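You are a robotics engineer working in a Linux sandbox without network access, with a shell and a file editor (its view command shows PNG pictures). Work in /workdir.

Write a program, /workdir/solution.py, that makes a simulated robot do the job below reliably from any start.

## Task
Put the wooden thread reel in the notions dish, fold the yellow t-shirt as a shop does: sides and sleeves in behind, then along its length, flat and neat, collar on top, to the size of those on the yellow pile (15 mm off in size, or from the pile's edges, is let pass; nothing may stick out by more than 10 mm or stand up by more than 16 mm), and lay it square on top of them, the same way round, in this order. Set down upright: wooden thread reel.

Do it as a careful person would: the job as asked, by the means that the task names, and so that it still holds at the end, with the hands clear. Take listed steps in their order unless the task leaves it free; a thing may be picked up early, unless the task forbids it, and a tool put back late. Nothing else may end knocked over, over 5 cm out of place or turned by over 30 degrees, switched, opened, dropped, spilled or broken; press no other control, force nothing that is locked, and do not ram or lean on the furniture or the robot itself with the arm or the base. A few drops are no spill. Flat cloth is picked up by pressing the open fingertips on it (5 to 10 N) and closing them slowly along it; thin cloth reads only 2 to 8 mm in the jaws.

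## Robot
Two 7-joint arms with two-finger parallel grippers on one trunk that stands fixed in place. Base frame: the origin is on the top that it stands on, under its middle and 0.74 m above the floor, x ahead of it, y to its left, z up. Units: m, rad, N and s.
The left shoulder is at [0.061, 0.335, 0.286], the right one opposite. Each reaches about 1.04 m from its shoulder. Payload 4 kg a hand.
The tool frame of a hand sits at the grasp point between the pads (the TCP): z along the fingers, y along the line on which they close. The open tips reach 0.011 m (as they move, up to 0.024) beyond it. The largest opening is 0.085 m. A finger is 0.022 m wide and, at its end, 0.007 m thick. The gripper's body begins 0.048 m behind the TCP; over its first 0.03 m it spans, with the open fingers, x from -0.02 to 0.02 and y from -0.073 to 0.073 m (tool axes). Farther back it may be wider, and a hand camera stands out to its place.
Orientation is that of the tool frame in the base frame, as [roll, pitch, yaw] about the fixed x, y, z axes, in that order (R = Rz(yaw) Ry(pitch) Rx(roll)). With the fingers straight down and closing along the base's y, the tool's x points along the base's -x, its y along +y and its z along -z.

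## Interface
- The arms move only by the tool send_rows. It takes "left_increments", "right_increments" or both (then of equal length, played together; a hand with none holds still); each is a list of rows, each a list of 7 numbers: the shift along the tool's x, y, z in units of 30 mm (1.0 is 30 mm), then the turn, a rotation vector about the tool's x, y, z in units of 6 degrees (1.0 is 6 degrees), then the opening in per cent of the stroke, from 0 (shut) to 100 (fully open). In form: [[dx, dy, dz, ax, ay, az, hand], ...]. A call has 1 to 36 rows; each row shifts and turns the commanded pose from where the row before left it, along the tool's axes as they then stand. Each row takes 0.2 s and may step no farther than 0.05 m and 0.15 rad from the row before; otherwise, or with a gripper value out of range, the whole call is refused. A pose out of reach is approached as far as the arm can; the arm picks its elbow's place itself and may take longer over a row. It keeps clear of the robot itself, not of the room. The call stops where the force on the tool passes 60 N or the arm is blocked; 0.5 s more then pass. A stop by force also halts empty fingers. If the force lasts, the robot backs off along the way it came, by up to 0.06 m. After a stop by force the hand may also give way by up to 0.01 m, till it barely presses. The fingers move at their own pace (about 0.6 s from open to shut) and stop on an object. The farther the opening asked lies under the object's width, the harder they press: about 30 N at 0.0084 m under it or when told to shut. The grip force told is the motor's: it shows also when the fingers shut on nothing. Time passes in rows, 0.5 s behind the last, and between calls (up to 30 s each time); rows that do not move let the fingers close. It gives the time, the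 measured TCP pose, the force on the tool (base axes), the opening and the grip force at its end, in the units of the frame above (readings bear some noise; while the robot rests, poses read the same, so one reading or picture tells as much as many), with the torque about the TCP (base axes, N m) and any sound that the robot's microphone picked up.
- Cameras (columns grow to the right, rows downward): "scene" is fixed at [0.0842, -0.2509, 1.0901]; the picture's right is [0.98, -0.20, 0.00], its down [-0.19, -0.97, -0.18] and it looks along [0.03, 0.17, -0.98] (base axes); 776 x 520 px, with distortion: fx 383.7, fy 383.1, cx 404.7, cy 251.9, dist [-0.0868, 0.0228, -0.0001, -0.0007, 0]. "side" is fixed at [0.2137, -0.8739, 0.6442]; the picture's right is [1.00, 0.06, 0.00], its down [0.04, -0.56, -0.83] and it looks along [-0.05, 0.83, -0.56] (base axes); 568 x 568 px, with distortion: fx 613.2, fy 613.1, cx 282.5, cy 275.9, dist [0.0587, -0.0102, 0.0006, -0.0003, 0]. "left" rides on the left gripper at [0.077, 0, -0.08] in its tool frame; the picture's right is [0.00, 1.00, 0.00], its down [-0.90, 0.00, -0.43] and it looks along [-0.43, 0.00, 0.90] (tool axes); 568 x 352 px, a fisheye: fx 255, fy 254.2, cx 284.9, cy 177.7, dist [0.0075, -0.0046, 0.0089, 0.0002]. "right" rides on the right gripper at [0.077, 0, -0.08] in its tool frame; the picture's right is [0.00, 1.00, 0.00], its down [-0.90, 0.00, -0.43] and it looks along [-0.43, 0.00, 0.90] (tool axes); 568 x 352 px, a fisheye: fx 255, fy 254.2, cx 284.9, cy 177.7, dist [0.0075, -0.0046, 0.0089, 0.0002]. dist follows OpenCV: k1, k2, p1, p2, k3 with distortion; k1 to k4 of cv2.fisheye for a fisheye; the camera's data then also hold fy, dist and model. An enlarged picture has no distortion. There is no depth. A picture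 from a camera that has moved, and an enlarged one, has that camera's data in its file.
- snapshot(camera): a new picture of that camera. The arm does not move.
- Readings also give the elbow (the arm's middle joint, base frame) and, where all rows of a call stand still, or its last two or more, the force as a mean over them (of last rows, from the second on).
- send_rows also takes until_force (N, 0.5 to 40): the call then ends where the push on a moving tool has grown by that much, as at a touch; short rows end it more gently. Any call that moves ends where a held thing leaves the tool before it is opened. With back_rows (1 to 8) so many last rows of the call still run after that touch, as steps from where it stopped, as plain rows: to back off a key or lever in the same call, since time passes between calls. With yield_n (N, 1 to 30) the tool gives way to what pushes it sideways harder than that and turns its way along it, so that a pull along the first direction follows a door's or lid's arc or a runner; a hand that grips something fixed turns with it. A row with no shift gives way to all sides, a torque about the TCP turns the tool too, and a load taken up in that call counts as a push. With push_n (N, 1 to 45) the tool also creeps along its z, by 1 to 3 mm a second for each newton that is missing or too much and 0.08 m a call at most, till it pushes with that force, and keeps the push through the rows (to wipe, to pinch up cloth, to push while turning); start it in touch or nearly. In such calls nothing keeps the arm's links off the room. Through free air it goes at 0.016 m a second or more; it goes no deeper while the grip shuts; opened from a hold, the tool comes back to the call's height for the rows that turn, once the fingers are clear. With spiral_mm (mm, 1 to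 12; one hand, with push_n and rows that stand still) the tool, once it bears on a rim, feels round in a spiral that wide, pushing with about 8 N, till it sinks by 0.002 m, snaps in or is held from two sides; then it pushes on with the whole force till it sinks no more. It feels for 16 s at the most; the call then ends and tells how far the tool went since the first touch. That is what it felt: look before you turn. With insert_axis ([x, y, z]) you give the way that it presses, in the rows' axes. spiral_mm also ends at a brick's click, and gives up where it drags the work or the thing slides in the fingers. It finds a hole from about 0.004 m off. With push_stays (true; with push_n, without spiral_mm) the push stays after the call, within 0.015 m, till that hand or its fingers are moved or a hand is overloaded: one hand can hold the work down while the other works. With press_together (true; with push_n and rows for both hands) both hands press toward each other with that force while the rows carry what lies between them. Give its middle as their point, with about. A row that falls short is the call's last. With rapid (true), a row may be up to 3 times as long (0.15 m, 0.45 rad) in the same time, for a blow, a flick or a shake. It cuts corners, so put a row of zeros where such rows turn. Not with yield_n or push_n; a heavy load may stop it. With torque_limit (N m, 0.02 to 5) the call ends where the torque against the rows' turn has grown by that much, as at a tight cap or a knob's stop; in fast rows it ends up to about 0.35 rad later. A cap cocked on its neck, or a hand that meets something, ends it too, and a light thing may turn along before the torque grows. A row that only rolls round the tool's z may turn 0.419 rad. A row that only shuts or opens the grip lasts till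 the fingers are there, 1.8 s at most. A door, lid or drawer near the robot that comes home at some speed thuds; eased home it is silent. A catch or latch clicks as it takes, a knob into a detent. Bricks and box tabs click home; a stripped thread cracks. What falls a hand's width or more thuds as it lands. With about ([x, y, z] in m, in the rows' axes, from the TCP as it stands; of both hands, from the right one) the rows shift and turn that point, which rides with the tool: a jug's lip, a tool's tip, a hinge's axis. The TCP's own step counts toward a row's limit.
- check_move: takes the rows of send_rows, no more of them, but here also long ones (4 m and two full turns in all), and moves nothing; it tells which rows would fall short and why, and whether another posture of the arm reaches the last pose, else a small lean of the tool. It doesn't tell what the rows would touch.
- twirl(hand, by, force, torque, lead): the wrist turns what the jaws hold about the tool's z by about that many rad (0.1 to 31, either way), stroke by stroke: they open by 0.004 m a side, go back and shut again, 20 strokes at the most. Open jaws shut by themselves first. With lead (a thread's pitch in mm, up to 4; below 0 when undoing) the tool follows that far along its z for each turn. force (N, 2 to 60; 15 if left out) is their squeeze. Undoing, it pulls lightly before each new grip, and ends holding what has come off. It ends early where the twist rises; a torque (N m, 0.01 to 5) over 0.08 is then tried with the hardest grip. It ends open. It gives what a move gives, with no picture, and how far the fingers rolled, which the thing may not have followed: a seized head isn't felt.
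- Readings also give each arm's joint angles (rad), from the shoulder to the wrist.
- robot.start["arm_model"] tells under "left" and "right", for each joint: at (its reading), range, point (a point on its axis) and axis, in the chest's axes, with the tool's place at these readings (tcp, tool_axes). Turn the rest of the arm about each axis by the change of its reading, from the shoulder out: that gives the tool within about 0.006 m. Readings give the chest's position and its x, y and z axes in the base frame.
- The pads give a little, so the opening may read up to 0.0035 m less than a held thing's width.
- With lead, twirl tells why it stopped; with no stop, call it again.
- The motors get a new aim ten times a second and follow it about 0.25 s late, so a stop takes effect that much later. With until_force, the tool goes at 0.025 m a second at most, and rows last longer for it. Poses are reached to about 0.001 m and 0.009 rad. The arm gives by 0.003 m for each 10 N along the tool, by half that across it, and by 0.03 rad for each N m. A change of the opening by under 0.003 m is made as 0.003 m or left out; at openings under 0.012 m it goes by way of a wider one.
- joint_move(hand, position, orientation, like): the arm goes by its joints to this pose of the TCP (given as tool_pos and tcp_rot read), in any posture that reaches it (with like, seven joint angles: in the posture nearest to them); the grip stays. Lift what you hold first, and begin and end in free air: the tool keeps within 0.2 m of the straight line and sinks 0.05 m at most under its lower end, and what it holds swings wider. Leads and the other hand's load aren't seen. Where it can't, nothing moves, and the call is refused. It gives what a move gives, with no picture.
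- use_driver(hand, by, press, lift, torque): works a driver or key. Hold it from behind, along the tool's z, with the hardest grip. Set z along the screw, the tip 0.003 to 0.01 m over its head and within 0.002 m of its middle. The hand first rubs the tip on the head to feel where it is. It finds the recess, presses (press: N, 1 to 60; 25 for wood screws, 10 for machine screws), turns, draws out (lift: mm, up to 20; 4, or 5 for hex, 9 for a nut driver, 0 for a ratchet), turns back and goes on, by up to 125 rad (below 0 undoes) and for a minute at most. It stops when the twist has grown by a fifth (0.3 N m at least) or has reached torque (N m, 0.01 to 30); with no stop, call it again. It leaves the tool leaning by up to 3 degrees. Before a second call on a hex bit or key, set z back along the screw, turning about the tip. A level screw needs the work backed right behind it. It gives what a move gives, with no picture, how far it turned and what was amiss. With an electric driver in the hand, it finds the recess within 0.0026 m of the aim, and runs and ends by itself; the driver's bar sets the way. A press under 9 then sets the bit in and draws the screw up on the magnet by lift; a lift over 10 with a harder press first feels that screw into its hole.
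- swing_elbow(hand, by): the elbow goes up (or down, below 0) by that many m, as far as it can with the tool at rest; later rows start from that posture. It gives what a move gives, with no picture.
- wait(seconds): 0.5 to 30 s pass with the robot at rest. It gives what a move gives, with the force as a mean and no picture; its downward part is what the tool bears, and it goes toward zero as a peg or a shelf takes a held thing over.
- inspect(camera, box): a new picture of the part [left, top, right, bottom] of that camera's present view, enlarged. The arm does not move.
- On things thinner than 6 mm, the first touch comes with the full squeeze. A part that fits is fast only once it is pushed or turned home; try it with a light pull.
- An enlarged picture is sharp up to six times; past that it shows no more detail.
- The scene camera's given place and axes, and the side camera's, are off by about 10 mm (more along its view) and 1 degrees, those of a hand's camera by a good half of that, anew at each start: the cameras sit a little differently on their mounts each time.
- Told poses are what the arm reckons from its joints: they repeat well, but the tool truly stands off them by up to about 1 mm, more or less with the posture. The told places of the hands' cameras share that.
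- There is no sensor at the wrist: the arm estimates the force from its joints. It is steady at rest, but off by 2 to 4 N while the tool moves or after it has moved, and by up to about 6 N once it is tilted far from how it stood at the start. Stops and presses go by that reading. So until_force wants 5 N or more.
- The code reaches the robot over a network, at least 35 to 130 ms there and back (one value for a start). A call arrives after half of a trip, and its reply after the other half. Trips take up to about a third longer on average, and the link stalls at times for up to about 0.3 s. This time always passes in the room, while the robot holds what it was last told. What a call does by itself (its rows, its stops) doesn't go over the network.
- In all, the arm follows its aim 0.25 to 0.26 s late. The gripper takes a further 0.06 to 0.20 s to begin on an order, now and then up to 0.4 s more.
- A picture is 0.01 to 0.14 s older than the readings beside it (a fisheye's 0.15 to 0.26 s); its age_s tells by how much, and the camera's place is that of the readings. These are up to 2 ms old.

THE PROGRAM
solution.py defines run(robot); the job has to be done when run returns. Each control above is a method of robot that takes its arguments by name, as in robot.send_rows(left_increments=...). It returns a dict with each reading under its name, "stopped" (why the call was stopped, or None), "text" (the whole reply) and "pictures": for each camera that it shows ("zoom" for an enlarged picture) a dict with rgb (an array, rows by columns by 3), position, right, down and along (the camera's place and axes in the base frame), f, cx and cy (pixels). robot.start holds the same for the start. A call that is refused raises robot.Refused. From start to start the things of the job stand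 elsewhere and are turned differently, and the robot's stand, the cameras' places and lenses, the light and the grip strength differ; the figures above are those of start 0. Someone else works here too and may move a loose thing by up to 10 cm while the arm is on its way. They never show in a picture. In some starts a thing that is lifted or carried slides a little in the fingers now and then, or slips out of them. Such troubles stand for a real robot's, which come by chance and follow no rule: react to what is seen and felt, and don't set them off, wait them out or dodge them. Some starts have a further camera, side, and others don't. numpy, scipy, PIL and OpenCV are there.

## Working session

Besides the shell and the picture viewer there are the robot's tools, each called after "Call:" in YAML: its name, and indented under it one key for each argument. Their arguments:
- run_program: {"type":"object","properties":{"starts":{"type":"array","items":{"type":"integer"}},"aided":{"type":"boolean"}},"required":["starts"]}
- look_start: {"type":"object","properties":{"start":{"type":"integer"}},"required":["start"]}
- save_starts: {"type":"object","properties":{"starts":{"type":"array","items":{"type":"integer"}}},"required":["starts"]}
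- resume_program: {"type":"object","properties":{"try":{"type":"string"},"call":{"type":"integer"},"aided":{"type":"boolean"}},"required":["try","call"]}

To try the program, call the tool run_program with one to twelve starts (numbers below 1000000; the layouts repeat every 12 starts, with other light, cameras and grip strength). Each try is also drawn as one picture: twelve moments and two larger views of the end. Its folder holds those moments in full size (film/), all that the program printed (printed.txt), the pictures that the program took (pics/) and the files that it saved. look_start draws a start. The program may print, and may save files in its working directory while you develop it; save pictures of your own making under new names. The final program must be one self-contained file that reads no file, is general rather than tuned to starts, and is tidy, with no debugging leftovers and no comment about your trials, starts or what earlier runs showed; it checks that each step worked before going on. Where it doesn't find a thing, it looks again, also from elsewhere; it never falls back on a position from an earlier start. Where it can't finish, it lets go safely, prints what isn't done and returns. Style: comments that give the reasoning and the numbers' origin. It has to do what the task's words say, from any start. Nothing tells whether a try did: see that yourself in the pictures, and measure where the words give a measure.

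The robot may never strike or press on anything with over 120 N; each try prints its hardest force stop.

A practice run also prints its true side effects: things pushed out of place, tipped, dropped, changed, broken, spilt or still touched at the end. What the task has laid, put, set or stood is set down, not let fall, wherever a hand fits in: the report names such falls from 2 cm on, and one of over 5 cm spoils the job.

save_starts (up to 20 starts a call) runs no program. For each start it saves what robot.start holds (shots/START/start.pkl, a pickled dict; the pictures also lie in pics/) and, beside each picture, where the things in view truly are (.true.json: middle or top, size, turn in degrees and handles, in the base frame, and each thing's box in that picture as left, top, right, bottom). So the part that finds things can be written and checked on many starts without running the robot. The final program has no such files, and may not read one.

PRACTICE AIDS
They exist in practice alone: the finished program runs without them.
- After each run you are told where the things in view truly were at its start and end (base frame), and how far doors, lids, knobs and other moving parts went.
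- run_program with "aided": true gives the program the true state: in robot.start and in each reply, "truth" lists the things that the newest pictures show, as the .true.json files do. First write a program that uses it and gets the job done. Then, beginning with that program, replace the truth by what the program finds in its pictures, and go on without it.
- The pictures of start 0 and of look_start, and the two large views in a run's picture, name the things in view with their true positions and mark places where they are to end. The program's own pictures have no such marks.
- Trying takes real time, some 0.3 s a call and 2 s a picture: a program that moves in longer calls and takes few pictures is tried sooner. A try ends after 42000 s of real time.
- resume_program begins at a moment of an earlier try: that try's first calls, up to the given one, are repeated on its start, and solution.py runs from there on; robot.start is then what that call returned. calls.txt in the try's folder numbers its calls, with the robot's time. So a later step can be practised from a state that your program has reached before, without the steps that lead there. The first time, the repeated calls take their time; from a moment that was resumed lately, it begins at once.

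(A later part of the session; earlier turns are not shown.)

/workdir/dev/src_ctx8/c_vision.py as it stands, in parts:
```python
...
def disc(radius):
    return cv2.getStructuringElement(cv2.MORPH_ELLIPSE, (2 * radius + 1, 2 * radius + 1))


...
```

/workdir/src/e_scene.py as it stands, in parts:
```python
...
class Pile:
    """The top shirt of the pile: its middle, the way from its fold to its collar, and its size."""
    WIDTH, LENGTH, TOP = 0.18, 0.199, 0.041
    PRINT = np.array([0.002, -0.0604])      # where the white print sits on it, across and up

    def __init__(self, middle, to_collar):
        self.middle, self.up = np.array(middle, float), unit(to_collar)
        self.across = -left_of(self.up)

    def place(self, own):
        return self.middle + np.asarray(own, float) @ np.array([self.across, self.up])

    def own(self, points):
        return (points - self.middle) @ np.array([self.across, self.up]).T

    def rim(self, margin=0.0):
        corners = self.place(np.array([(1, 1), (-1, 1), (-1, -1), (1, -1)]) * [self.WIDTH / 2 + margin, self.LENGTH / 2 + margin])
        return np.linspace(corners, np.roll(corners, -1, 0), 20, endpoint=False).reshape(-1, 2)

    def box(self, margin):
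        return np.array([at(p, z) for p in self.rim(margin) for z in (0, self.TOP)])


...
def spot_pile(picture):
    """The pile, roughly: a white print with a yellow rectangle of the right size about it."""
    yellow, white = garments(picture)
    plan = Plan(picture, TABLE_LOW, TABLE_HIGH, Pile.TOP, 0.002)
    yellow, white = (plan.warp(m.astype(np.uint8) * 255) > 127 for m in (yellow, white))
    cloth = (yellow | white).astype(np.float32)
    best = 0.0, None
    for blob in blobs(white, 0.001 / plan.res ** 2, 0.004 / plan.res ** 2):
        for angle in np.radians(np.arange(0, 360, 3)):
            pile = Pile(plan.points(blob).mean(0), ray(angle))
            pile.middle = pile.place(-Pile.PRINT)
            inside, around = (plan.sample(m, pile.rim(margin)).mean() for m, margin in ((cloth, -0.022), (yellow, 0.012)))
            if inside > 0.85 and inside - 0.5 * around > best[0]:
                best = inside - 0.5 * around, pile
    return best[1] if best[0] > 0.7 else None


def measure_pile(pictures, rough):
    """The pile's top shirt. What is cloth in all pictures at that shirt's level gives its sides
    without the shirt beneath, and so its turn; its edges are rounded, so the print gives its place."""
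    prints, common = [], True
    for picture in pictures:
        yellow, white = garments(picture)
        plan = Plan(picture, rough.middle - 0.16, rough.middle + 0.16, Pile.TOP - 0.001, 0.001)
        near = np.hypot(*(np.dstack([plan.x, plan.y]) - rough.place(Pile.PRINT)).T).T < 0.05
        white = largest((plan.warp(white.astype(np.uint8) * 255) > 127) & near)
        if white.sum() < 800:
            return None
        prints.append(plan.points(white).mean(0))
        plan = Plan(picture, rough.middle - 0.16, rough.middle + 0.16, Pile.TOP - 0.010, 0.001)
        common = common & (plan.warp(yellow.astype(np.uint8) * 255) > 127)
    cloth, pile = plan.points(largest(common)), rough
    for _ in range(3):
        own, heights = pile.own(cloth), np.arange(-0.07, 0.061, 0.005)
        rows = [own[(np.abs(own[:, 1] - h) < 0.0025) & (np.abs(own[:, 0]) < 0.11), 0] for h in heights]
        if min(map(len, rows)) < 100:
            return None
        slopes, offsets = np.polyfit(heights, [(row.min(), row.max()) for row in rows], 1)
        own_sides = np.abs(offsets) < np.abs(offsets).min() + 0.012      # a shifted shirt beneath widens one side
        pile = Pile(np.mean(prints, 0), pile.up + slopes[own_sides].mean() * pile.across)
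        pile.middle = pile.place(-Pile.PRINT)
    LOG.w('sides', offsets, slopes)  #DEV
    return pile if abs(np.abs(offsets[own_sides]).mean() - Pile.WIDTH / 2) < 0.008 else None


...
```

```bash
cd /workdir; cat src/g_fold.py | sed -n 346,700p; cat src/h_job.py
```

```text
        self.pinch(aims, {h: -out for h, (_, out) in tips.items()}, 0.042)
        line = (left.aim.pos - right.aim.pos)[:2]
        span, headings = np.linalg.norm(line) - 0.015, {h: h.aim.heading - bearing(line) for h in aims}

        def both(near, z, turn, lean):      # the lean keeps the right hand off its own arm's foot
            return {left: Aim(at(near + span * ray(turn), z), headings[left] + turn, None, UPRIGHT),
                    right: Aim(at(near, z), headings[right] + turn, None, (-lean, 0))}

        end = np.array([0.14, min(self.clear_of_pile(0.05, FRONT) - 0.065, -0.12)])
        self.carry({h: Aim(at(h.aim.pos, 0.06)) for h in aims}, both(right.aim.pos[:2], 0.25, bearing(line), 0),
                   both((0.28, -0.52), 0.44, 0.8, 0.15), both((0.165, -0.53), 0.43, 0.05, 0.3), checked=True)
        LOG.side(self)  #DEV
        self.carry({**both((0.18, -0.335), 0.235, 0.05, 0.35), "speed": 0.2}, {**both(end, 0.012, 0.1, 0.15), "speed": 0.2}, checked=True)
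        self.release({left: ray(1.0), right: ray(2.3)}, 0.016, 0.03)

    def side_hold(self, view, lie):
        """A point of a shoulder's seam and the hem's corner under it that both lie free, the corner
        toward the left hand (in the shirt's own frame), or None."""
        for u, side in product((0.122, 0.088, 0.155, 0.06), (1, -1)):
            own = np.array([(u * side, np.interp(u, *HALF_SHIRT[2:5].T) - 0.008), (0.132 * side, -0.385)])
            shoulder, corner = points = lie.place(own)
            beneath = np.where(lie.depth(lie.spread(own))[:, None] < 0, lie.own(points), lie.own(lie.mirrored(points)))
            free = (outside_by(SHIRT, beneath) > 0.018) | (np.linalg.norm(beneath - own, axis=1) < 0.075)
            if (free.all() and view.miss(shoulder) < 0.022 and view.miss(corner) < 0.033
                    and points[:, 0].max() < FRONT - 0.005 and (corner - shoulder)[1] > 0.15):
                return own
        return None

    def hang_and_lay(self, span):
        """Hang the shirt in front of the table by its side, hem in the left hand, and draw it over
        the edge toward the robot. The edge smooths it, and the face that looked outward ends on top."""
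        left, right = self.left, self.right
        along = ray(np.radians(100))     # a slant keeps the right hand off its own arm's foot
        out = -left_of(along)
        y = min(self.clear_of_pile(0.05, FRONT) - 0.04, -0.11)
        ends = {left: np.array([NEAR_LINE, -0.33]) + along * (y + 0.33) / along[1]}
        ends[right] = ends[left] - along * span
        self.carry({h: Aim(at(h.aim.pos, 0.04)) for h in ends},
                   {h: Aim((0.47, y - span * (h is right), 0.27), -np.pi / 2, None, UPRIGHT) for h in ends},
                   {h: Aim((0.48, y - span * (h is right), 0.09)) for h in ends})
        LOG.side(self)  #DEV
        self.carry({**{h: Aim(at(ends[h] + out * 0.16, 0.04)) for h in ends}, "speed": 0.2},
                   {**{h: Aim(at(ends[h], 0.012), np.radians(-80)) for h in ends}, "speed": 0.15})
        self.release({h: -out for h in ends}, 0.016, 0.03)

    def lay_by_side(self, view, lie, hold):
        """Hold a shoulder and the hem's corner under it: so the shirt falls open."""
        side = np.sign(hold[1, 0])
        shoulder, out = lie.pointer(hold[0], (0.45 * side, 0.89))
        corner, corner_out = lie.pointer(hold[1], (0.7 * side, -0.7))
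        top = view.edge(shoulder, out)
        if np.linalg.norm(top - shoulder) > 0.05:
            raise Mishap("the shoulder does not lie at the cloth's edge")
        hem, hem_out = view.tip(corner_out, corner)
        aims = {self.left: self.grip(self.left, hem - 0.018 * hem_out, left_of(hem_out)),
                self.right: self.grip(self.right, top - 0.017 * out, left_of(out))}
        LOG.mark(view, aims, lie)  #DEV
        self.pinch(aims, {self.left: -hem_out, self.right: -out}, 0.042)
        self.hang_and_lay(np.linalg.norm(hold[0] - hold[1]) - 0.02)

    def far_side(self, view, lie):
        """The side of the shirt that lies open and away from the robot, fit for a crease, or 0."""
        side = np.sign(lie.across[0])
        line = lie.spread([(CREASE_TOP * side, -0.025), (CREASE_HEM * side, -0.39)])
        clear = lie.depth(line).min() > 0.06 and lie.layers(line)[1].min() > 0.015
        shown = view.miss(line[0]) < 0.045 and view.miss([line[1], lie.spread((0.12 * side, -0.39))]) < 0.028
        return side if clear and shown and line[:, 0].max() < FRONT - 0.02 and lie.up[1] < -0.8 else 0

    def lay_by_crease(self, view, lie, side):
        """Pinch up both ends of the far side's crease and lay the shirt by them. That turns the
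        shirt over, and the side beyond the crease comes to lie folded on top."""
        shoulder = view.edge(lie.spread((CREASE_TOP * side, -0.06)), lie.up) - 0.02 * lie.up
        flank = view.edge(lie.spread((0, -0.35)), side * lie.across)
        hem = view.edge(flank - side * (0.137 - CREASE_HEM) * lie.across, -lie.up) + 0.014 * lie.up
        aims = {self.left: self.grip(self.left, hem, lie.across, bearing(lie.up)),
                self.right: self.grip(self.right, shoulder, lie.across, bearing(lie.up))}
        LOG.mark(view, aims, lie)  #DEV
        self.pinch(aims, {self.left: lie.up, self.right: -lie.up}, 0.04)
        self.hang_and_lay(0.338)

    # ---- folding

    def fold_far_side(self, view, lie, side):
        """Take the far sleeve and the hem's corner, draw the shirt to the front of the table,
        and fold that side over at the pile's width from the first crease."""
        left, right = self.left, self.right
        out, along = lie.normal, left_of(lie.normal)
        corner = view.tip(out + along, lie.spread((0.13 * side, -0.38)))[0]
        points = {left: view.edge(corner - 0.018 * along - 0.03 * out, out, 0.004) - BITE * out,
                  right: view.edge(lie.spread((0.15 * side, -0.145)), out, 0.004) - BITE * out}
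        widths = {left: WIDTH_HEM, right: WIDTH_ARMPIT}
        flaps = {h: (p - view.edge(p, -out, 0.02)) @ out - widths[h] - 0.003 for h, p in points.items()}
        aims = {h: self.grip(h, p + out * JAW / 2, out, bearing(-along)) for h, p in points.items()}
        LOG.mark(view, aims, lie); LOG.w('flaps', list(flaps.values()))  #DEV
        self.pinch(aims, {h: -out for h in aims}, firm=0.001)
        y = min(self.clear_of_pile(0.2, FRONT) - 0.07, -0.09)       # leaves room for a finger between hem and pile
        span = (points[left] - points[right]) @ along + 0.004
        ends = {h: np.array([0.305 + widths[h] / 2 + flaps[h], y - span * (h is right)]) for h in points}
        # The sleeve is laid a little toward the hem, which draws the crease in at the shoulder.
        throws = {h: np.array([0.006 - 2 * flaps[h], 0.018 * (h is right)]) for h in ends}
        arc = [{**{h: Aim(at(ends[h] + throws[h] * (1 - np.cos(a)) / 2, 0.014 + 0.7 * flaps[h] * np.sin(a)))
                   for h in ends}, "speed": 0.15} for a in np.radians(np.arange(30, 181, 30))]
        self.carry({h: Aim(at(h.aim.pos, 0.015)) for h in ends},
                   {**{h: Aim(at(ends[h], 0.015), -np.pi / 2) for h in ends}, "speed": 0.12}, *arc)
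        self.release({h: -X_AXIS for h in ends}, 0.031)

    def fold_length(self):
        """Take the hem's corners, draw the strip up to the pile (the left arm does not reach the
        collar where it lies), and fold the hem over onto the shoulders. The sleeves stay flat."""
        left, right = self.left, self.right
        view = self.look(0.008, 0.001)
        strip = Outline(view, Y_AXIS)
        strip.check(*STRIP_SIZE)
        out, along = strip.across, strip.up
        points = {h: view.edge(strip.side(sign, strip.top - 0.025) - sign * 0.017 * out, along, 0.004) - HEM_BITE * along
                  for h, sign in ((left, -1), (right, 1))}
        # The cameras face away from each other, so the hands fit side by side.
        aims = {h: Aim(at(points[h] + along * HEM_JAW / 2, 0), bearing(out) - np.pi * (h is left), None, -0.05 * sign * out)
                for h, sign in ((left, -1), (right, 1))}
        LOG.mark(view, aims)  #DEV
        self.arms.must({left: Aim((0.24, 0.02, 0.2), -np.pi / 2), right: Aim((0.40, -0.2, 0.2))},
                       {left: Aim((0.23, -0.06, 0.12), -np.pi, HEM_JAW, (0.05, 0))})
        self.pinch(aims, {h: -along for h in aims}, HEM_JAW, firm=FIRM_HEM)
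        # The strip follows the hands like a board, so they keep their places to each other.
        places = {h: strip.own(p) - (0, strip.top - HEM_BITE) for h, p in points.items()}

        def both(middle, z, tip=0.0, speed=0.15):
            return {left: Aim(at(middle + places[left], z), -np.pi, None, (0.1, -tip)),
                    right: Aim(at(middle + places[right], z), 0.0, None, (-0.1, -tip)), "speed": speed}

        fold = np.array([0.305, self.clear_of_pile(0.2, 0.4) - 0.035])
        self.carry({h: Aim(at(h.aim.pos, 0.04)) for h in places},
                   both(fold + 0.04 * Y_AXIS, 0.085), both(fold + 0.18 * Y_AXIS, 0.075),
                   both(fold + 0.14 * Y_AXIS, 0.12), both(fold + 0.01 * Y_AXIS, 0.15))
        # From here the right camera sees where the collar has come to lie.
        view = View(self.eyes.take(right), self.pile, 0.006, 0.001, below=fold[1] - 0.09)
        collar = Outline(view, Y_AXIS, turn=False)
        shoulders = (collar.side(1, collar.bottom + 0.055) + collar.side(-1, collar.bottom + 0.055)) / 2
        LOG.view(view); LOG.w('collar', shoulders, fold)  #DEV
        if np.linalg.norm(shoulders - (fold - 0.145 * Y_AXIS)) > 0.05:
            raise Mishap("the strip did not follow the hands")
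        hem = shoulders + (HEM_BITE - HEM_BEYOND - 0.055) * Y_AXIS
        places = {h: p * (1, -1) for h, p in places.items()}
        self.carry(both(hem + 0.075 * Y_AXIS, 0.09, 0.35), both(hem, 0.024, 0.4))
        self.release({h: -Y_AXIS for h in places}, 0.03)
        self.arms.must({left: Aim((0.26, -0.05, 0.2), -np.pi / 2)})

    def press_creases(self):
        """Press the side creases of the folded shirt, so that they keep their places on the way."""
        left, right = self.left, self.right
        packet = Outline(self.look(0.015, 0.001), Y_AXIS)
        packet.check(*PACKET_SIZE)
        signs = {left: 1, right: -1}

        def both(height, z, speed=1.0):
            return {**{h: Aim(at(packet.side(s, height) - 0.009 * s * packet.across, z), bearing(packet.across), 0.03,
                              -SPLAY * s * packet.across) for h, s in signs.items()}, "speed": speed}

        heights = packet.bottom + np.array([0.052, 0.064, 0.076, 0.126, 0.138, 0.15])      # at the shoulders and the armpits
        self.arms.must(both(heights[0], 0.14))
        for height in heights:
            self.arms.must(both(height, 0.04), both(height, 0.003, 0.1), both(height, 0.001), both(height, 0.04))

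    def lay_on_pile(self):
        """Take the folded shirt by its fold, where the outer layer wraps all others, let it hang,
        and lay it on the pile from the collar's end outward. That turns it collar up."""
        left, right, pile = self.left, self.right, self.pile
        view = self.look(0.015, 0.001)
        packet = Outline(view, Y_AXIS)
        packet.check(*PACKET_SIZE)
        out, along = packet.across, packet.up
        points = {h: view.edge(packet.side(sign, packet.top - 0.035) - sign * 0.018 * out, along, 0.004) - FOLD_BITE * along
                  for h, sign in ((left, 1), (right, -1))}
        aims = {h: Aim(at(points[h] + along * JAW / 2, 0), bearing(out), None, -SPLAY * sign * out)
                for h, sign in ((left, 1), (right, -1))}
        LOG.mark(view, aims)  #DEV
        self.arms.must({right: Aim(at(points[right] - 0.03 * out, 0.16), 0.0, JAW, (SPLAY, 0)),
                        left: Aim(at(points[left] + 0.05 * out, 0.14), 0.0, JAW, (-SPLAY, 0))})
        self.pinch(aims, {h: -along for h in aims}, floor=0.002, firm=FIRM_FOLD)
        half = np.linalg.norm(points[left] - points[right]) / 2

        def both(middle, z, turn, tip, speed):
            e = ray(turn)
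            return {left: Aim(at(middle + half * e, z), turn, None, tip * left_of(e) - 0.17 * e),
                    right: Aim(at(middle - half * e, z), turn, None, tip * left_of(e) + 0.3 * e), "speed": speed}

        start, first = (left.aim.pos + right.aim.pos)[:2] / 2, bearing(points[left] - points[right])
        last, near = bearing(pile.across), pile.place((-0.002, pile.LENGTH / 2 + 0.005))
        knee = start + along * ((near - start) @ pile.across) / (along @ pile.across)
        self.carry({h: Aim(at(h.aim.pos, 0.04)) for h in aims}, both(start, 0.10, first, 0.2, 0.18))
        # The flaps creep open while the shirt hangs free. So it is drawn through the turn with its
        # end on the table, lifted for a moment at the pile's collar end, and laid in an arc about
        # that end, whose radius is the length from the pinch to the collar.
        turn = [both((1 - t) ** 2 * start + 2 * t * (1 - t) * knee + t * t * near, z, first + (last - first) * part, tip, 0.2)
                for t, z, part, tip in ((0.2, 0.125, 0.15, 0.3), (0.4, 0.14, 0.38, 0.4), (0.6, 0.155, 0.65, 0.5),
                                        (0.8, 0.175, 0.92, 0.6), (0.92, 0.198, 1, 0.65), (1.02, 0.23, 1, 0.65))]
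        arc = [both(near - d * pile.up, pile.TOP + z, last, tip, 0.2)
               for d, z, tip in ((0.01, 0.163, 0.65), (0.043, 0.156, 0.65), (0.076, 0.145, 0.65), (0.108, 0.126, 0.65),
                                 (0.135, 0.098, 0.7), (0.155, 0.065, 0.75), (0.167, 0.039, 0.8), (0.169, 0.02, 0.8))]
        self.carry(*turn, *arc)
        self.arms.must({**{h: Aim(h.aim.pos - at(pile.up * 0.004, 0), gap=0.022) for h in aims}, "time": 0.6},
                       {**{h: Aim(h.aim.pos + at(-pile.up * 0.035, 0.012)) for h in aims}, "speed": 0.06},
                       {h: Aim(h.aim.pos + at(-pile.up * 0.06, 0.08)) for h in aims})

    def pat(self, spots):
        """Press the laid shirt flat at these spots of the pile, with 5 to 15 N."""
        right, pile = self.right, self.pile
        self.arms.must({right: Aim(at(pile.place(spots[0]), 0.13), bearing(-pile.up), 0.03, UPRIGHT)})
        for spot in pile.place(spots):
            self.arms.must({right: Aim(at(spot, pile.TOP + 0.045))}, {right: Aim(at(spot, pile.TOP + 0.007)), "speed": 0.1},
                           {right: Aim(at(spot, pile.TOP + 0.005))}, {right: Aim(at(spot, pile.TOP + 0.045))})

    # ---- the way from a heap to a strip

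    def near_side_folded(self, lie, slack):
        """The far shoulder often keeps a small pleat, for which the fit puts the middle 5 mm nearer."""
        crease = lie.depth(lie.spread([(0, -0.03), (0, -0.39)]))
        return lie.match > 0.935 and np.abs(crease - (CREASE_TOP - 0.003, CREASE_HEM + 0.005)).max() < slack

    def spread_anew(self, view, lie):
        """Lay the shirt by a corner of the hem in the left hand and the opposite sleeve in the right."""
        right = self.right
        if lie and lie.up[0] < -0.85 and view.miss(lie.spread([(0.137, -0.39), (-0.137, -0.39)])) < 0.025:
            LOG.step('Hem')  #DEV
            return self.lay_by_hem(view, lie)
        corner = lie and self.hem_corner(view, lie)
        if np.linalg.norm(view.cloth - view.cloth.mean(0), axis=1).max() < 0.165:      # a heap: draw it out first
            LOG.step('heap')  #DEV
            self.pinch_tips({right: self.outermost(view)})
            self.trail(end=LETTING_GO)
            self.let_go(right)
        elif corner or len(self.held) == 2:     # what hung lowest between two hands is mostly a corner of the hem
            LOG.step('Vknown' if corner else 'vapex')  #DEV
            self.lay_from_hem(corner or self.outermost(view))
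        else:
            LOG.step('trail')  #DEV
            self.lay_from_tip(self.outermost(view))

    def make_strip(self):
        """Work on the shirt until both sides are folded in behind. Each round begins with a look,
        and takes the shortest way on from how the shirt lies."""
        holds = 0       # rounds in a row that held the shirt by a side; too many show a hidden fold
        while self.rounds < ROUNDS:
            self.rounds += 1
            LOG.limit(self)  #DEV
            view = self.find_shirt()
            lie = fit_lie(view) if view.area > 0.048 else None      # folded in half, the shirt covers 0.06 m2
            LOG.w('lie', view.area, view.print_area, lie and (lie.match, lie.values.round(3))); LOG.lie = lie  #DEV
            lie = lie if lie and lie.match > 0.815 else None
            far, hold = (self.far_side(view, lie), self.side_hold(view, lie)) if lie and holds < 6 else (0, None)
            holds = holds + 1 if far or hold is not None else 0
            try:
                if far and self.near_side_folded(lie, 0.011 + 0.001 * holds) and view.print_area < 2e-4:
                    LOG.step('far')  #DEV
                    return self.fold_far_side(view, lie, far)
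                if far:
                    LOG.step('crease')  #DEV
                    self.lay_by_crease(view, lie, far)
                elif hold is not None:
                    LOG.step('side')  #DEV
                    self.lay_by_side(view, lie, hold)
                else:
                    self.spread_anew(view, lie)
            except Mishap as mishap:
                LOG.step(f'MISHAP {mishap}')  #DEV
                report(mishap)
                holds += 2
                self.put_down()
        raise GiveUp("the shirt could not be folded")

    def find_shirt(self):
        """A view of the shirt on the table. If there is none, it may have fallen on the pile."""
        for vantage in ((0.30, -0.55, 0.36), (0.30, -0.05, 0.38), None):
            view = self.look()
            if view.area < 0.004 and vantage:
                view = View(self.eyes.tour(self.right, [Aim(vantage)])[0], self.pile)
                if view.area < 0.004 and self.survey().median > Pile.TOP + 0.006:
                    self.take_off()
            if view.area > 0.004:
                return view
        raise GiveUp("the shirt was not found on the table")

    # ---- on the pile

    def survey(self):
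        self.arms.go({self.left: LEFT_ASIDE})
        return Stack(self.eyes.circle(self.right, self.pile), self.pile)

    def flatten(self, bare):
        """Pat the sides, where the creases spring up, and then what still stands high. True if the
        shirt then lies as it should."""
        self.arms.must({self.left: LEFT_ASIDE})
        LOG.survey(self, 'laid')  #DEV
        spots = [(u, v) for v in (0.05, 0.01, -0.03, -0.065) for u in (-0.06, 0.06)]
        for _ in range(3):
            self.pat(spots)
            stack = self.survey()
            LOG.stack(self, stack)  #DEV
            spots = stack.peaks(Pile.TOP + 0.029)
            if not spots:
                break
        return stack.neat(bare)

    def take_off(self):
        """Draw the shirt off the pile by a shoulder and lay it out on the table again."""
        right, pile = self.right, self.pile
        aim = self.grip(right, pile.place((-0.055, 0.06)), pile.across)
        try:
            self.arms.must({right: Aim(at(aim.pos, 0.2))})
            self.pinch({right: aim}, {right: unit(pile.middle - aim.pos[:2])}, 0.045, pile.TOP + 0.002)
            self.carry({right: Aim(at(aim.pos, 0.3))})
            self.trail(end=LETTING_GO)
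        except Mishap:
            return self.put_down()
        self.let_go(right)

    def put_down(self):
        """After a mishap, lay what is still held on the free part of the table, and open."""
        left, right = hands = self.left, self.right
        holding = [h for h in hands if self.holds(h)]
        keeper = holding[-1] if holding and max(h.aim.pos[2] for h in holding) > 0.03 else None
        others = [h for h in hands if h is not keeper]
        self.arms.go({**{h: Aim(h.aim.pos + 0.003 * UP, gap=0.04) for h in others}, "time": 0.6},
                     {h: Aim(h.aim.pos + 0.08 * UP) for h in others})
        if keeper is right:
            self.arms.go({left: LEFT_WAITS})
            self.arms.go({right: Aim(at(right.aim.pos, 0.3))}, {right: Aim((0.30, -0.12, 0.5), 0.0, None, UPRIGHT)},
                         {right: Aim((0.31, LETTING_GO, 0.06))})
        elif keeper is left:
            self.arms.go({right: Aim((0.30, -0.62, 0.3), 0.0, STROKE, UPRIGHT)})
            self.arms.go({left: Aim(at(left.aim.pos, 0.3))}, {left: Aim((0.29, -0.28, 0.42), -np.pi / 2, None, UPRIGHT)},
                         {left: Aim((0.29, -0.12, 0.07))})
        if keeper:
            self.let_go(keeper)


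# --------------------------------------------------------------------------------------------
# The job
# --------------------------------------------------------------------------------------------

class Job:
    def __init__(self, robot):
        self.arms = Arms(robot)
        self.eyes = Eyes(robot, self.arms)
        self.stower, self.tailor = ReelStower(self.arms, self.eyes), Tailor(self.arms, self.eyes, None)

    def get_ready(self):
        """Bring both arms into their working posture, and learn how their cameras sit."""
        arms, eyes, left, right = self.arms, self.eyes, self.arms.left, self.arms.right
        aims = {left: Aim((0.30, 0.20, 0.30), 0.0, STROKE, UPRIGHT), right: RIGHT_LOOKS}
        for _ in range(2):      # one arm may have to make way for the other
            aims = {hand: aim for hand, aim in aims.items() if not arms.jump(hand, aim)}
        if aims:
            arms.go(aims)
        table = np.array([0.22, 0.12, 0.0])
        eyes.calibrate(left, [eyes.take(left)] + eyes.tour(left, [eyes.aim(table, h) for h in (-1.75, -0.45, 0.95)]))

    def find_pile(self, calibrate=False):
        """Measure the pile from three sides with the right hand's camera, and give back those pictures."""
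        arms, eyes, right = self.arms, self.eyes, self.arms.right
        arms.go({arms.left: LEFT_ASIDE, right: RIGHT_LOOKS})
        pictures = eyes.tour(right, [Aim((0.31, -0.40, 0.22), -1.5, STROKE, UPRIGHT), RIGHT_LOOKS]) if calibrate else []
        rough = self.tailor.pile
        for vantage in ((0.27, 0.05, 0.3), (0.27, 0.15, 0.33), (0.25, -0.1, 0.33), (0.32, 0.1, 0.36)):
            rough = rough or spot_pile(eyes.tour(right, [Aim(vantage, 0.0, STROKE, UPRIGHT)])[0])
            if rough:
                sides = eyes.circle(right, rough)
                if calibrate:
                    sides = eyes.calibrate(right, pictures + sides)[-3:]
                pile, rough = measure_pile(sides, rough), None
                if pile:
                    LOG.w('pile', pile.middle, np.degrees(bearing(pile.up)) - 90, eyes.seats.values())  #DEV
                    self.tailor.pile = pile
                    arms.go({right: Aim((0.32, -0.1, 0.3), 0.0, STROKE, UPRIGHT)})
                    return sides
        raise GiveUp("the pile was not found")

    def do_shirt(self):
        """Fold the shirt and lay it on the pile; what does not come out right is begun anew."""
        tailor = self.tailor
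        while True:
            try:
                tailor.make_strip()
                LOG.step('length')  #DEV
                tailor.fold_length()
                tailor.press_creases()
                bare = Stack(self.find_pile(), tailor.pile)        # it may have been moved meanwhile
                LOG.step('pile')  #DEV
                tailor.lay_on_pile()
                if tailor.flatten(bare):
                    return
                if tailor.rounds > ROUNDS - 6:      # too few are left to fold it again
                    raise GiveUp("the shirt lies on the pile, but not to measure")
                LOG.step('OFF')  #DEV
                report("the shirt does not lie on the pile to measure")
                tailor.take_off()
            except Mishap as mishap:
                LOG.step(f'MISHAP {mishap}')  #DEV
                report(mishap)
                tailor.put_down()

    def run(self):
        to_do = ["put the reel in the dish", "fold the shirt and lay it on the pile"]
        try:
            self.get_ready()
            self.stower.run()
            to_do.pop(0)
            self.find_pile(calibrate=True)
            self.do_shirt()
            to_do = ["keep the reel standing in the dish"]
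            self.arms.go({self.arms.right: RIGHT_LOOKS})
            self.stower.run()
        except (GiveUp, Mishap, self.arms.robot.Refused) as reason:
            print(f"Not done: {'; '.join(to_do)} ({reason}).")
            self.tailor.put_down()
        self.arms.go({self.arms.left: LEFT_WAITS, self.arms.right: RIGHT_LOOKS})


def run(robot):
    Job(robot).run()
```

```bash
cd /workdir; cat src/a_head.py src/b_motion.py; cat dev/u.py dev/t25.py dev/t26.py dev/mk.py dev/final.sh dev/build.sh
```

```text
"""Puts the thread reel in the notions dish, folds the t-shirt and lays it on the pile.

All is found with the hands' cameras, whose seats are first measured on the table's grain.

The reel is taken by the left hand and set down upright by touch.

The shirt is spread by taking hold anew of what hung lowest, until its outline matches a shirt
with a single fold. From there each round looks, and takes the shortest way on: hold it by a
side, so that it falls open; hold it along a crease, which turns it over with one side folded in;
fold the other side in; fold the hem over. Carried by that fold, it comes to lie collar up on the
pile, where it is patted flat and measured. What has not come out to measure is done anew.

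Lengths are in m, angles in rad, places in the base frame. The robot's measures are those of its
description and its arm model; the table's and the things' are their sizes in the cameras' pictures.
"""
import re
from itertools import combinations, product

import cv2
import numpy as np
from scipy.optimize import least_squares
from scipy.spatial.transform import Rotation

UP = np.array([0.0, 0.0, 1.0])
X_AXIS, Y_AXIS = np.eye(2)
UPRIGHT = (0.0, 0.0)


class GiveUp(Exception):
    """The job cannot be finished; the text says what is missing."""


class Mishap(Exception):
    """A step went wrong in a way that a new look and another attempt can mend."""


def report(trouble):
    print(f"Trying again: {trouble}.")


def unit(v):
    v = np.asarray(v, float)
    return v / max(np.linalg.norm(v), 1e-12)


def ray(angle):
    return np.array([np.cos(angle), np.sin(angle)])


def bearing(v):
    return float(np.arctan2(v[1], v[0]))


def left_of(v):
    return np.array([-v[1], v[0]])


def wrap(angle, period=2 * np.pi):
    return (angle + period / 2) % period - period / 2


def at(xy, z):
    return np.array([xy[0], xy[1], z], float)


# --------------------------------------------------------------------------------------------
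# Moving the arms
# --------------------------------------------------------------------------------------------

ROW_TIME, ROW_SHIFT, ROW_TURN, CALL_ROWS = 0.2, 0.045, 0.14, 36   # just inside send_rows' limits
STROKE = 0.085
TIPS = 0.0235       # the shut fingertips stand this far beyond the TCP; aims are for that point


def tip_reach(gap):
    """How far the fingertips stand beyond the TCP: they swing on 57 mm links, which gives the
    stated 11 mm when open and 24 mm when shut."""
    swing = gap / 2 / 0.0572 - 0.09
    return 0.011 + 0.0572 * (np.sqrt(1 - swing ** 2) - 0.758)


class Aim:
    """Where a hand is to go; what is left out stays as it is.

    heading: the side of the tool on which its camera sits (the jaws close across that way).
    lean: how the fingertips lean out of the vertical, a level vector as long as the angle."""

    def __init__(self, pos=None, heading=None, gap=None, lean=None):
        self.pos, self.heading, self.gap, self.lean = pos, heading, gap, lean

    def after(self, old):
        return Aim(*[o if n is None else np.array(n, float) for n, o in (
            (self.pos, old.pos), (self.heading, old.heading), (self.gap, old.gap), (self.lean, old.lean))])

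    def toward(self, new, f):
        return Aim(*[o + (n - o) * f for n, o in (
            (new.pos, self.pos), (new.heading, self.heading), (new.gap, self.gap), (new.lean, self.lean))])


class Hand:
    """One arm, kept with its elbow up in the upright plane through shoulder and wrist."""

    def __init__(self, name):
        self.name, self.side = name, 1 if name == "left" else -1
        self.shoulder = np.array([0.06, 0.335 * self.side, 0.286])
        self.upper, self.fore, self.wrist = 0.421, 0.314, 0.309 + TIPS      # from joint to joint
        self.least_q2 = 0.08 if name == "left" else -0.45     # a wall stands close behind the left elbow
        self.aim = None                 # the last Aim in full
        self.pos = self.rot = None      # the pose that the next row starts from

    def fold(self, pos, along):
        """Joints 2, 4 and 6 and the wrist's bearing, for tool axes `along` (n x 3)."""
        w = pos - self.wrist * along - self.shoulder
        out, span = np.hypot(w[:, 0], w[:, 1]), np.linalg.norm(w, axis=1)
        a, b = self.upper, self.fore
        d = np.clip(span, a - b + 1e-3, a + b - 1e-3)
        q4 = np.pi - np.arccos((a * a + b * b - d * d) / (2 * a * b))
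        q2 = np.arctan2(out, w[:, 2]) - np.arccos((a * a + d * d - b * b) / (2 * a * d))
        az = np.arctan2(w[:, 1], w[:, 0])
        s = np.sin(q2 + q4)
        forearm = np.stack([s * np.cos(az), s * np.sin(az), np.cos(q2 + q4)], 1)
        q6 = np.arccos(np.clip((forearm * along).sum(1), -1, 1))
        return q2, q4, q6, az, span

    def strain(self, pos, leans):
        """How far (m) each lean leaves the arm outside its range: the elbow (2.53 rad at most) needs
        the wrist 0.26 m off, the arm ends at 0.735 m, and the wrist bends by 2.04 rad at most."""
        angle = np.linalg.norm(leans, axis=1)
        along = np.column_stack([leans * np.sinc(angle / np.pi)[:, None], -np.cos(angle)])
        q2, _, q6, _, span = self.fold(pos, along)
        return np.maximum.reduce([0.26 - span, span - 0.715, (q6 - 1.92) * 0.3, (self.least_q2 - q2) * 0.3, 0 * span])

    def rotation(self, aim):
        """The tool's axes for an aim, leaning toward or from the shoulder no more than it has to."""
        extra = np.radians(np.arange(-50.0, 80.0, 0.25))
        leans = aim.lean + extra[:, None] * unit((aim.pos - self.shoulder)[:2])
        lx, ly = leans[np.argmin(self.strain(aim.pos, leans) * 1e3 + np.abs(extra))]
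        c, s = ray(aim.heading)
        return Rotation.from_rotvec([ly, -lx, 0]).as_matrix() @ np.array([[c, s, 0], [s, -c, 0], [0, 0, -1]])

    def level_grip(self, pos, heading):
        """An aim whose jaws close level, so that both fingertips bear: it may lean only along its
        heading, which therefore swerves where the reach asks for it."""
        angles = np.radians(np.arange(-40.0, 40.5, 1.0))
        best = None
        for swerve in np.radians(np.arange(-90, 90, 5)):
            leans = angles[:, None] * ray(heading + swerve)
            # The camera stands out by 0.1 m, and has to keep off the other arm's foot.
            room = np.linalg.norm(pos[:2] + 0.085 * ray(heading + swerve) - self.shoulder[:2] * (1, -1))
            cost = (self.strain(pos, leans) + max(0.115 - room, 0)) * 1e3 + np.abs(angles) + 2 * abs(swerve)
            if best is None or cost.min() < best[0]:
                best = cost.min(), Aim(pos, heading + swerve, None, leans[cost.argmin()])
        return best[1]

    def posture(self, aim):
        rot = self.rotation(aim)
        q2, q4, q6, az, _ = (float(v[0]) for v in self.fold(aim.pos, rot[None, :, 2]))
        return [-self.side * az, q2, 0.0, q4, 0.0, q6, -self.side * float(wrap(aim.heading - az))]

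    def heading_for(self, pos, closing):
        """Of the two headings that close the jaws along this bearing, the one farther from the
        last joint's stop (which lies where the camera faces the arm's own base)."""
        az = bearing(pos[:2] - self.shoulder[:2])
        return az + wrap(closing + np.pi / 2 - az, np.pi)


class Arms:
    def __init__(self, robot):
        self.robot, self.reply = robot, robot.start
        self.left, self.right = Hand("left"), Hand("right")
        for hand in (self.left, self.right):
            hand.pos, hand.rot = self.measured(hand)
            hand.aim = Aim(hand.pos, bearing(hand.rot[:, 0]), self.gap(hand), np.zeros(2))

    def measured(self, hand):
        """Where the fingertips are, and the tool's axes."""
        rot = Rotation.from_euler("xyz", self.reply[hand.name + "_tcp_rot"]).as_matrix()
        return np.array(self.reply[hand.name + "_tool_pos"], float) + TIPS * rot[:, 2], rot

    def gap(self, hand):
        return float(np.clip(self.reply[hand.name + "_finger_gap"], 0, STROKE))

    def force(self, hand):
        return np.array(self.reply[hand.name + "_force"], float)

    def jump(self, hand, aim):
        """Go to an aim by the joints, into the standard posture. True if the arm went."""
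        aim = aim.after(hand.aim)
        rot = hand.rotation(aim)
        try:
            self.reply = self.robot.joint_move(
                hand=hand.name, position=[float(v) for v in aim.pos - TIPS * rot[:, 2]], like=hand.posture(aim),
                orientation=[float(v) for v in Rotation.from_matrix(rot).as_euler("xyz")])
        except self.robot.Refused:
            LOG.w('REFUSED jump')  #DEV
            return False
        hand.pos, hand.rot = self.measured(hand)
        hand.aim = Aim(hand.pos, aim.heading, None, aim.lean).after(hand.aim)
        LOG.reply(self, 'jump', [hand])  #DEV
        return True

    def settle(self, hand):
        """The elbow wanders in the course of many rows; bring it back before it gets in the way."""
        if np.abs(np.subtract(self.reply[hand.name + "_joint angles"], hand.posture(hand.aim))).max() > 0.35:
            self.jump(hand, Aim())

    def in_reach(self, call):
        """Rows that the arms cannot follow may throw them into another posture, so ask first."""
        text = self.robot.check_move(**call)["text"]
        if 'short' in text: LOG.w('CHECK', text[:400])  #DEV
        return all(float(m) < 0.012 and float(rad) < 0.15 for m, rad in re.findall(r"short by ([\d.]+) m and ([\d.]+) rad", text))

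    def go(self, *legs, checked=False, **options):
        """Play legs one after another. A leg is a dict of hands and their aims, with "speed"
        (m/s) or "time" (s) if it is to be slower than the rows allow. True if all hands arrived."""
        hands = [h for h in (self.left, self.right) if any(h in leg for leg in legs)]
        aims = {h: h.aim for h in hands}
        poses = {h: (h.pos, h.rot) for h in hands}
        rows = {h: [] for h in hands}
        for leg in legs:
            ends = {h: leg.get(h, Aim()).after(aims[h]) for h in hands}
            longest = max(np.linalg.norm(ends[h].pos - aims[h].pos) for h in hands)
            step = min(ROW_SHIFT, leg.get("speed", 1.0) * ROW_TIME)
            count = max(1, int(np.ceil(longest / step - 1e-6)), round(leg.get("time", 0) / ROW_TIME))
            for i in range(1, count + 1):
                mids = {h: aims[h].toward(ends[h], i / count) for h in hands}
                turns = {h: Rotation.from_matrix(poses[h][1].T @ h.rotation(mids[h])).as_rotvec() for h in hands}
                shifts = {h: mids[h].pos - poses[h][0] for h in hands}
                parts = int(np.ceil(max(max(np.linalg.norm(turns[h]) / ROW_TURN,
                                            np.linalg.norm(shifts[h]) / (ROW_SHIFT + 0.001), 1) for h in hands)))
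                for h in hands:
                    pos, rot = poses[h]
                    for _ in range(parts):
                        turned = rot @ Rotation.from_rotvec(turns[h] / parts).as_matrix()
                        shift = shifts[h] / parts - TIPS * (turned[:, 2] - rot[:, 2])
                        rows[h].append([float(v) for v in (*(rot.T @ shift / 0.03),
                                                           *(turns[h] / parts / np.radians(6)),
                                                           np.clip(mids[h].gap / STROKE * 100, 0, 100))])
                        rot = turned
                    poses[h] = mids[h].pos, rot
            aims = ends
        total = len(rows[hands[0]])
        calls = [{h.name + "_increments": rows[h][i:i + CALL_ROWS] for h in hands} for i in range(0, total, CALL_ROWS)]
        if checked and not self.in_reach(calls[0]):
            raise Mishap("a place is out of reach")
        for call in calls:
            self.reply = self.robot.send_rows(**call, **options)
            if self.reply["stopped"]:
                break
        arrived = not self.reply["stopped"]
        for h in hands:
            h.aim, (h.pos, h.rot) = aims[h], poses[h]
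            pos, rot = self.measured(h)
            # Pressed on something, the tool stands off its order by 0.3 mm for each newton.
            push = self.force(h) @ rot[:, 2]
            order = pos - rot[:, 2] * push * 0.0003 if push < -4 else pos
            off = np.linalg.norm(order - h.pos)
            arrived &= off < 0.012
            if off > 0.002 or Rotation.from_matrix(rot.T @ h.rot).magnitude() > 0.02 or "until_force" in options:
                h.pos, h.rot = order, rot
                h.aim = Aim(order).after(h.aim)
        LOG.reply(self, f'go {total} rows {options} arrived={arrived}', hands)  #DEV
        return arrived

    def must(self, *legs, **options):
        """As go, for a move without which the step makes no sense."""
        if not self.go(*legs, **options):
            raise Mishap(self.reply["stopped"] or "a hand does not get to its place")
# shared helpers for unaided clean runs (no log): exec this
import sys,glob,json,cv2,re,os,pickle,numpy as np
exec(open('/workdir/dev/final_047.py').read() if not os.environ.get('CUR') else open('/workdir/solution.py').read())
def raw(f):
    d=json.load(open(f[:-4]+'.json')); d['rgb']=cv2.imread(f)[:,:,::-1].copy()
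    for k in ('position','right','down','along'): d[k]=np.array(d[k])
    return d
def pics(run): return sorted((f for f in glob.glob(f'/workdir/runs/{run}/pics/*.png') if not f.split('/')[-1].startswith('000')),key=num)
def num(f): return int(f.split('/')[-1].split('_')[0])
def seat_pile(run):
    c=f'/workdir/runs/{run}/seat.pkl'
    if not os.path.exists(c):
        R=[raw(f) for f in [f for f in pics(run) if 'right' in f][:9]]
        while spot_pile(Picture(R[2])) is None: R.pop(2); print('second look')
        seat=find_seat(R[:2]+R[3:6]); rough=spot_pile(Picture(R[2])); p=measure_pile([Picture(r,seat) for r in R[3:6]],rough)
        pickle.dump((seat,p.middle,p.up),open(c,'wb'))
    seat,m,u=pickle.load(open(c,'rb')); return seat,Pile(m,u)
def save(name,ims,cols):
    h=max(i.shape[0] for i in ims); w=max(i.shape[1] for i in ims)
    ims=[cv2.copyMakeBorder(np.ascontiguousarray(i),0,h-i.shape[0],0,w-i.shape[1],0) for i in ims]
    ims+=[np.zeros_like(ims[0])]*(-len(ims)%cols)
    cv2.imwrite('/workdir/pics/'+name,np.vstack([np.hstack(ims[i:i+cols]) for i in range(0,len(ims),cols)])[:,:,::-1])
def top(f,seat,pile,z=0.01,res=0.0025,low=(0.0,-0.66),high=(0.46,0.28),label=None):
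    plan=Plan(Picture(raw(f),seat),low,high,z,res); im=plan.rgb.copy()
    cv2.polylines(im,[np.round(plan.pixel(pile.rim()[:4])).astype(np.int32)],True,(0,0,255),1)
    im=im[::-1,::-1].copy(); cv2.putText(im,label or f.split('/')[-1][:-4],(2,12),0,0.45,(0,0,0),1); return im
def inpile(f,pile,seat,z=0.055,res=0.00085,h=0.13):
    g=np.arange(-h,h,res); U,V=np.meshgrid(g,-g)
    p=Picture(raw(f),seat); P=pile.place(np.dstack([U,V]))
    m=p.project(np.dstack([P,np.full_like(U,z)])).astype(np.float32)
    im=cv2.remap(p.rgb,m[...,0],m[...,1],cv2.INTER_CUBIC); c=lambda u,v:(int((u+h)/res),int((h-v)/res))
    cv2.rectangle(im,c(-0.09,0.0995),c(0.09,-0.0995),(0,0,255),1); return im
import os; os.environ['CUR']='1'
exec(open('/workdir/dev/lays.py').read().split("if __na"+"me__")[0])
mm=lambda a:None if a is None else (np.array(a)*1000).round().astype(int).tolist()
for run in sys.argv[1:]:
    seat,pile=seat_pile(run); F=[f for f in pics(run) if 'right' in f]
    P=np.array([json.load(open(f[:-4]+'.json'))['position'] for f in F]); k=min(range(3,7),key=lambda k:np.linalg.norm(P[k,:2]-pile.place((-0.1,-0.105)))); i=k; n=0
    while i<len(F)-2 and not (run.endswith('71') and n>2):
        if np.abs(P[i:i+3]-P[k:k+3]).max()<0.04:
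            T=[Picture(raw(f),seat) for f in F[i:i+3]]; S=Stack(T,pile); n+=1
            if S.median<Pile.TOP+0.007:
                p=measure_pile(T,pile); pile=p or pile; bare=Stack(T,pile)
                print(run[9:],num(F[i]),'pile',p and (mm(p.middle),round(np.degrees(bearing(p.up))%360-90,1)),'bare over',mm(bare.overhang),'beyond',mm(bare.beyond))
            else: print(run[9:],num(F[i]),'   lay',S.neat(bare),'top',round(S.top,4),len(S.heights),len(S.peaks(0.07)))
            i+=3
        else: i+=1
import os; os.environ['CUR']='1'
exec(open('/workdir/dev/lays.py').read().split("if __na"+"me__")[0])
src=open('/workdir/solution.py').read(); a=src.index('def measure_pile'); exec(src[a:src.index('def find_dish')].replace("    return pile if abs(np","    print(offsets,slopes,np.array([(row.min(), row.max()) for row in rows])[::4].round(3).tolist())\n    return pile if abs(np"))
for run,ns in (('047_start71',(56,214)),('047_start61',(57,)),('047_start60',(57,1167))):
    seat,pile=seat_pile(run); F=[f for f in pics(run) if 'right' in f]
    for n in ns:
        i=[num(f) for f in F].index(n); p=measure_pile([Picture(raw(f),seat) for f in F[i:i+3]],pile); print(run,n,p and (p.middle,np.degrees(bearing(p.up))%360-90))
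for n in (813,1036,246):
    i=[num(f) for f in F].index(n); S=Stack([Picture(raw(f),seat) for f in F[i:i+3]],pile); print(n,S.top,len(S.heights),S.peaks(0.07))
run='047_start65'; seat,pile=seat_pile(run); picture=Picture(raw([f for f in pics(run) if num(f)==52][0]))
a=src.index('def spot_pile'); exec(src[a:src.index('def measure_pile')].replace("            if inside > 0.85","            if angle>2.9 and angle<3.2: print(blob.sum()*4e-6,inside,around)\n            if inside > 0.85")); print(spot_pile(picture))
y,w=garments(picture); save('a.png',[picture.rgb,np.dstack([y*255,y*255|w*255,w*255]).astype(np.uint8)],2)
# mk.py RUN 'python lines' : experiment that restores seats and pile from RUN's log, -> solution.py
import sys,re,ast,subprocess
txt=open(f'/workdir/runs/{sys.argv[1]}/log.txt').read(); i=txt.rindex('\npile [')+1
m=re.match(r'pile \[([^\]]*)\] ([-\d.]+)',txt[i:]); seats=[ast.literal_eval(x) for x in re.findall(r'array\((\[[^\]]*\])',txt[i:])[:2]]
body='\n'.join('    '+l for l in sys.argv[2].split('\n'))
open('/workdir/dev/ex.py','w').write(f'''
def run(robot):
    J=Job(robot); T=J.tailor; A=J.arms; L,R=A.left,A.right; LOG.until=1e9
    J.eyes.seats={{L:np.array({seats[0]}),R:np.array({seats[1]})}}
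    T.pile=Pile({[float(v) for v in m[1].split()]},ray(np.radians({m[2]}+90)))
    LOG.w('pile',T.pile.middle,np.degrees(bearing(T.pile.up))-90,J.eyes.seats.values())
{body}
    LOG.w('STEP END')
''')
subprocess.run(['/workdir/dev/build.sh','dev/ex.py'])
#!/bin/bash
# final.sh : the library parts without dev lines -> solution.py
cd /workdir; cat src/[a-y]_*.py | grep -v '#DEV$' > solution.py; python3 -m py_compile solution.py && echo built
grep -n 'LOG\|DEV\|truth' solution.py; awk 'length>140{print FILENAME": "FNR": "length}' solution.py; wc -l solution.py
#!/bin/bash
# build.sh experiment.py : library parts + log + experiment -> solution.py
cd /workdir; cat src/[a-y]_*.py src/z_log.py "$@" > solution.py; python3 -m py_compile solution.py && echo built
```

```bash
cd /workdir; python3 - <<'E'
p='src/e_scene.py'; s=open(p).read()
s=s.replace("""        own_sides = np.abs(offsets) < np.abs(offsets).min() + 0.012      # a shifted shirt beneath widens one side
        pile = Pile(np.mean(prints, 0), pile.up + slopes[own_sides].mean() * pile.across)
""","""        own_sides = np.abs(offsets) < np.abs(offsets).min() + 0.012      # a shifted shirt beneath widens one side
        pile = Pile(np.mean(prints, 0), pile.up + (slopes - Pile.FLARE)[own_sides].mean() * pile.across)
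""")
s=s.replace("""    return pile if abs(np.abs(offsets[own_sides]).mean() - Pile.WIDTH / 2) < 0.008 else None
""","""    return pile if -0.016 < np.abs(offsets[own_sides]).mean() - Pile.WIDTH / 2 < 0.002 else None
""")
s=s.replace("""    PRINT = np.array([0.002, -0.0604])      # where the white print sits on it, across and up
""","""    PRINT = np.array([0.002, -0.0604])      # where the white print sits on it, across and up
    FLARE = np.array([-0.033, 0.033])       # the slopes of its two sides: it widens toward the shoulders
""")
s=s.replace("""    cloth = (yellow | white).astype(np.float32)
    best = 0.0, None
""","""    cloth = cv2.morphologyEx((yellow | white).astype(np.float32), cv2.MORPH_CLOSE, disc(3))     # the print's rim is neither
    best = 0.0, None
""")
open(p,'w').write(s)
E
dev/final.sh; python3 dev/t26.py; python3 dev/t25.py 047_start71 047_start65
```

```text
built
1639 solution.py
047_start71 56 (array([0.2372051 , 0.06624263]), np.float64(62.068216945565155))
047_start71 214 (array([0.23352673, 0.06532205]), np.float64(66.09949979259639))
047_start61 57 (array([0.22681131, 0.12610145]), np.float64(73.43891926058134))
047_start60 57 (array([0.19317435, 0.05898008]), np.float64(111.50785791697643))
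047_start60 1167 (array([0.1919362 , 0.06822886]), np.float64(109.32393548016012))
813 0.07218019461631775 9937 [array([-0.06      , -0.02772761])]
1036 0.07284082494676113 9550 [array([0.06      , 0.00388749])]
246 0.0693903343230486 10167 []
0.0018759999999999998 0.0375 0.0
0.0018759999999999998 0.034484863 0.0
0.0018759999999999998 0.030493164 0.0
0.0018759999999999998 0.034082033 0.0
0.0018759999999999998 0.03688965 0.0
0.0018759999999999998 0.034521483 0.0
0.0015199999999999999 0.057421874 0.037109375
0.0015199999999999999 0.0625 0.025
0.0015199999999999999 0.063366696 0.014453125
0.0015199999999999999 0.07120361 0.0125
0.0015199999999999999 0.07148437 0.0
0.0015199999999999999 0.06601562 0.0
0.002048 0.7769653 0.0
0.002048 0.8326294 0.0
0.002048 0.86418456 0.0
0.002048 0.8652344 0.0
0.002048 0.8288452 0.0
0.002048 0.81162107 0.0
<__main__.Pile object at 0x7f8376c94110>
71 56 pile ([237, 66], np.float64(62.1)) bare over [-17, -24, -20, -22] beyond [3, -5, -2, 1]
71 214 pile ([234, 65], np.float64(66.1)) bare over [0, -24, -20, -20] beyond [26, -6, -2, 2]
71 226 pile ([233, 66], np.float64(66.0)) bare over [0, -24, -20, -20] beyond [27, -6, -2, -1]
65 59 pile ([184, 118], np.float64(85.3)) bare over [-14, -22, -21, -17] beyond [4, -9, -3, 2]
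65 268 pile ([185, 118], np.float64(85.1)) bare over [-14, -23, -20, -17] beyond [5, -8, -3, 2]
65 302    lay True top 0.0699 9723 0
```

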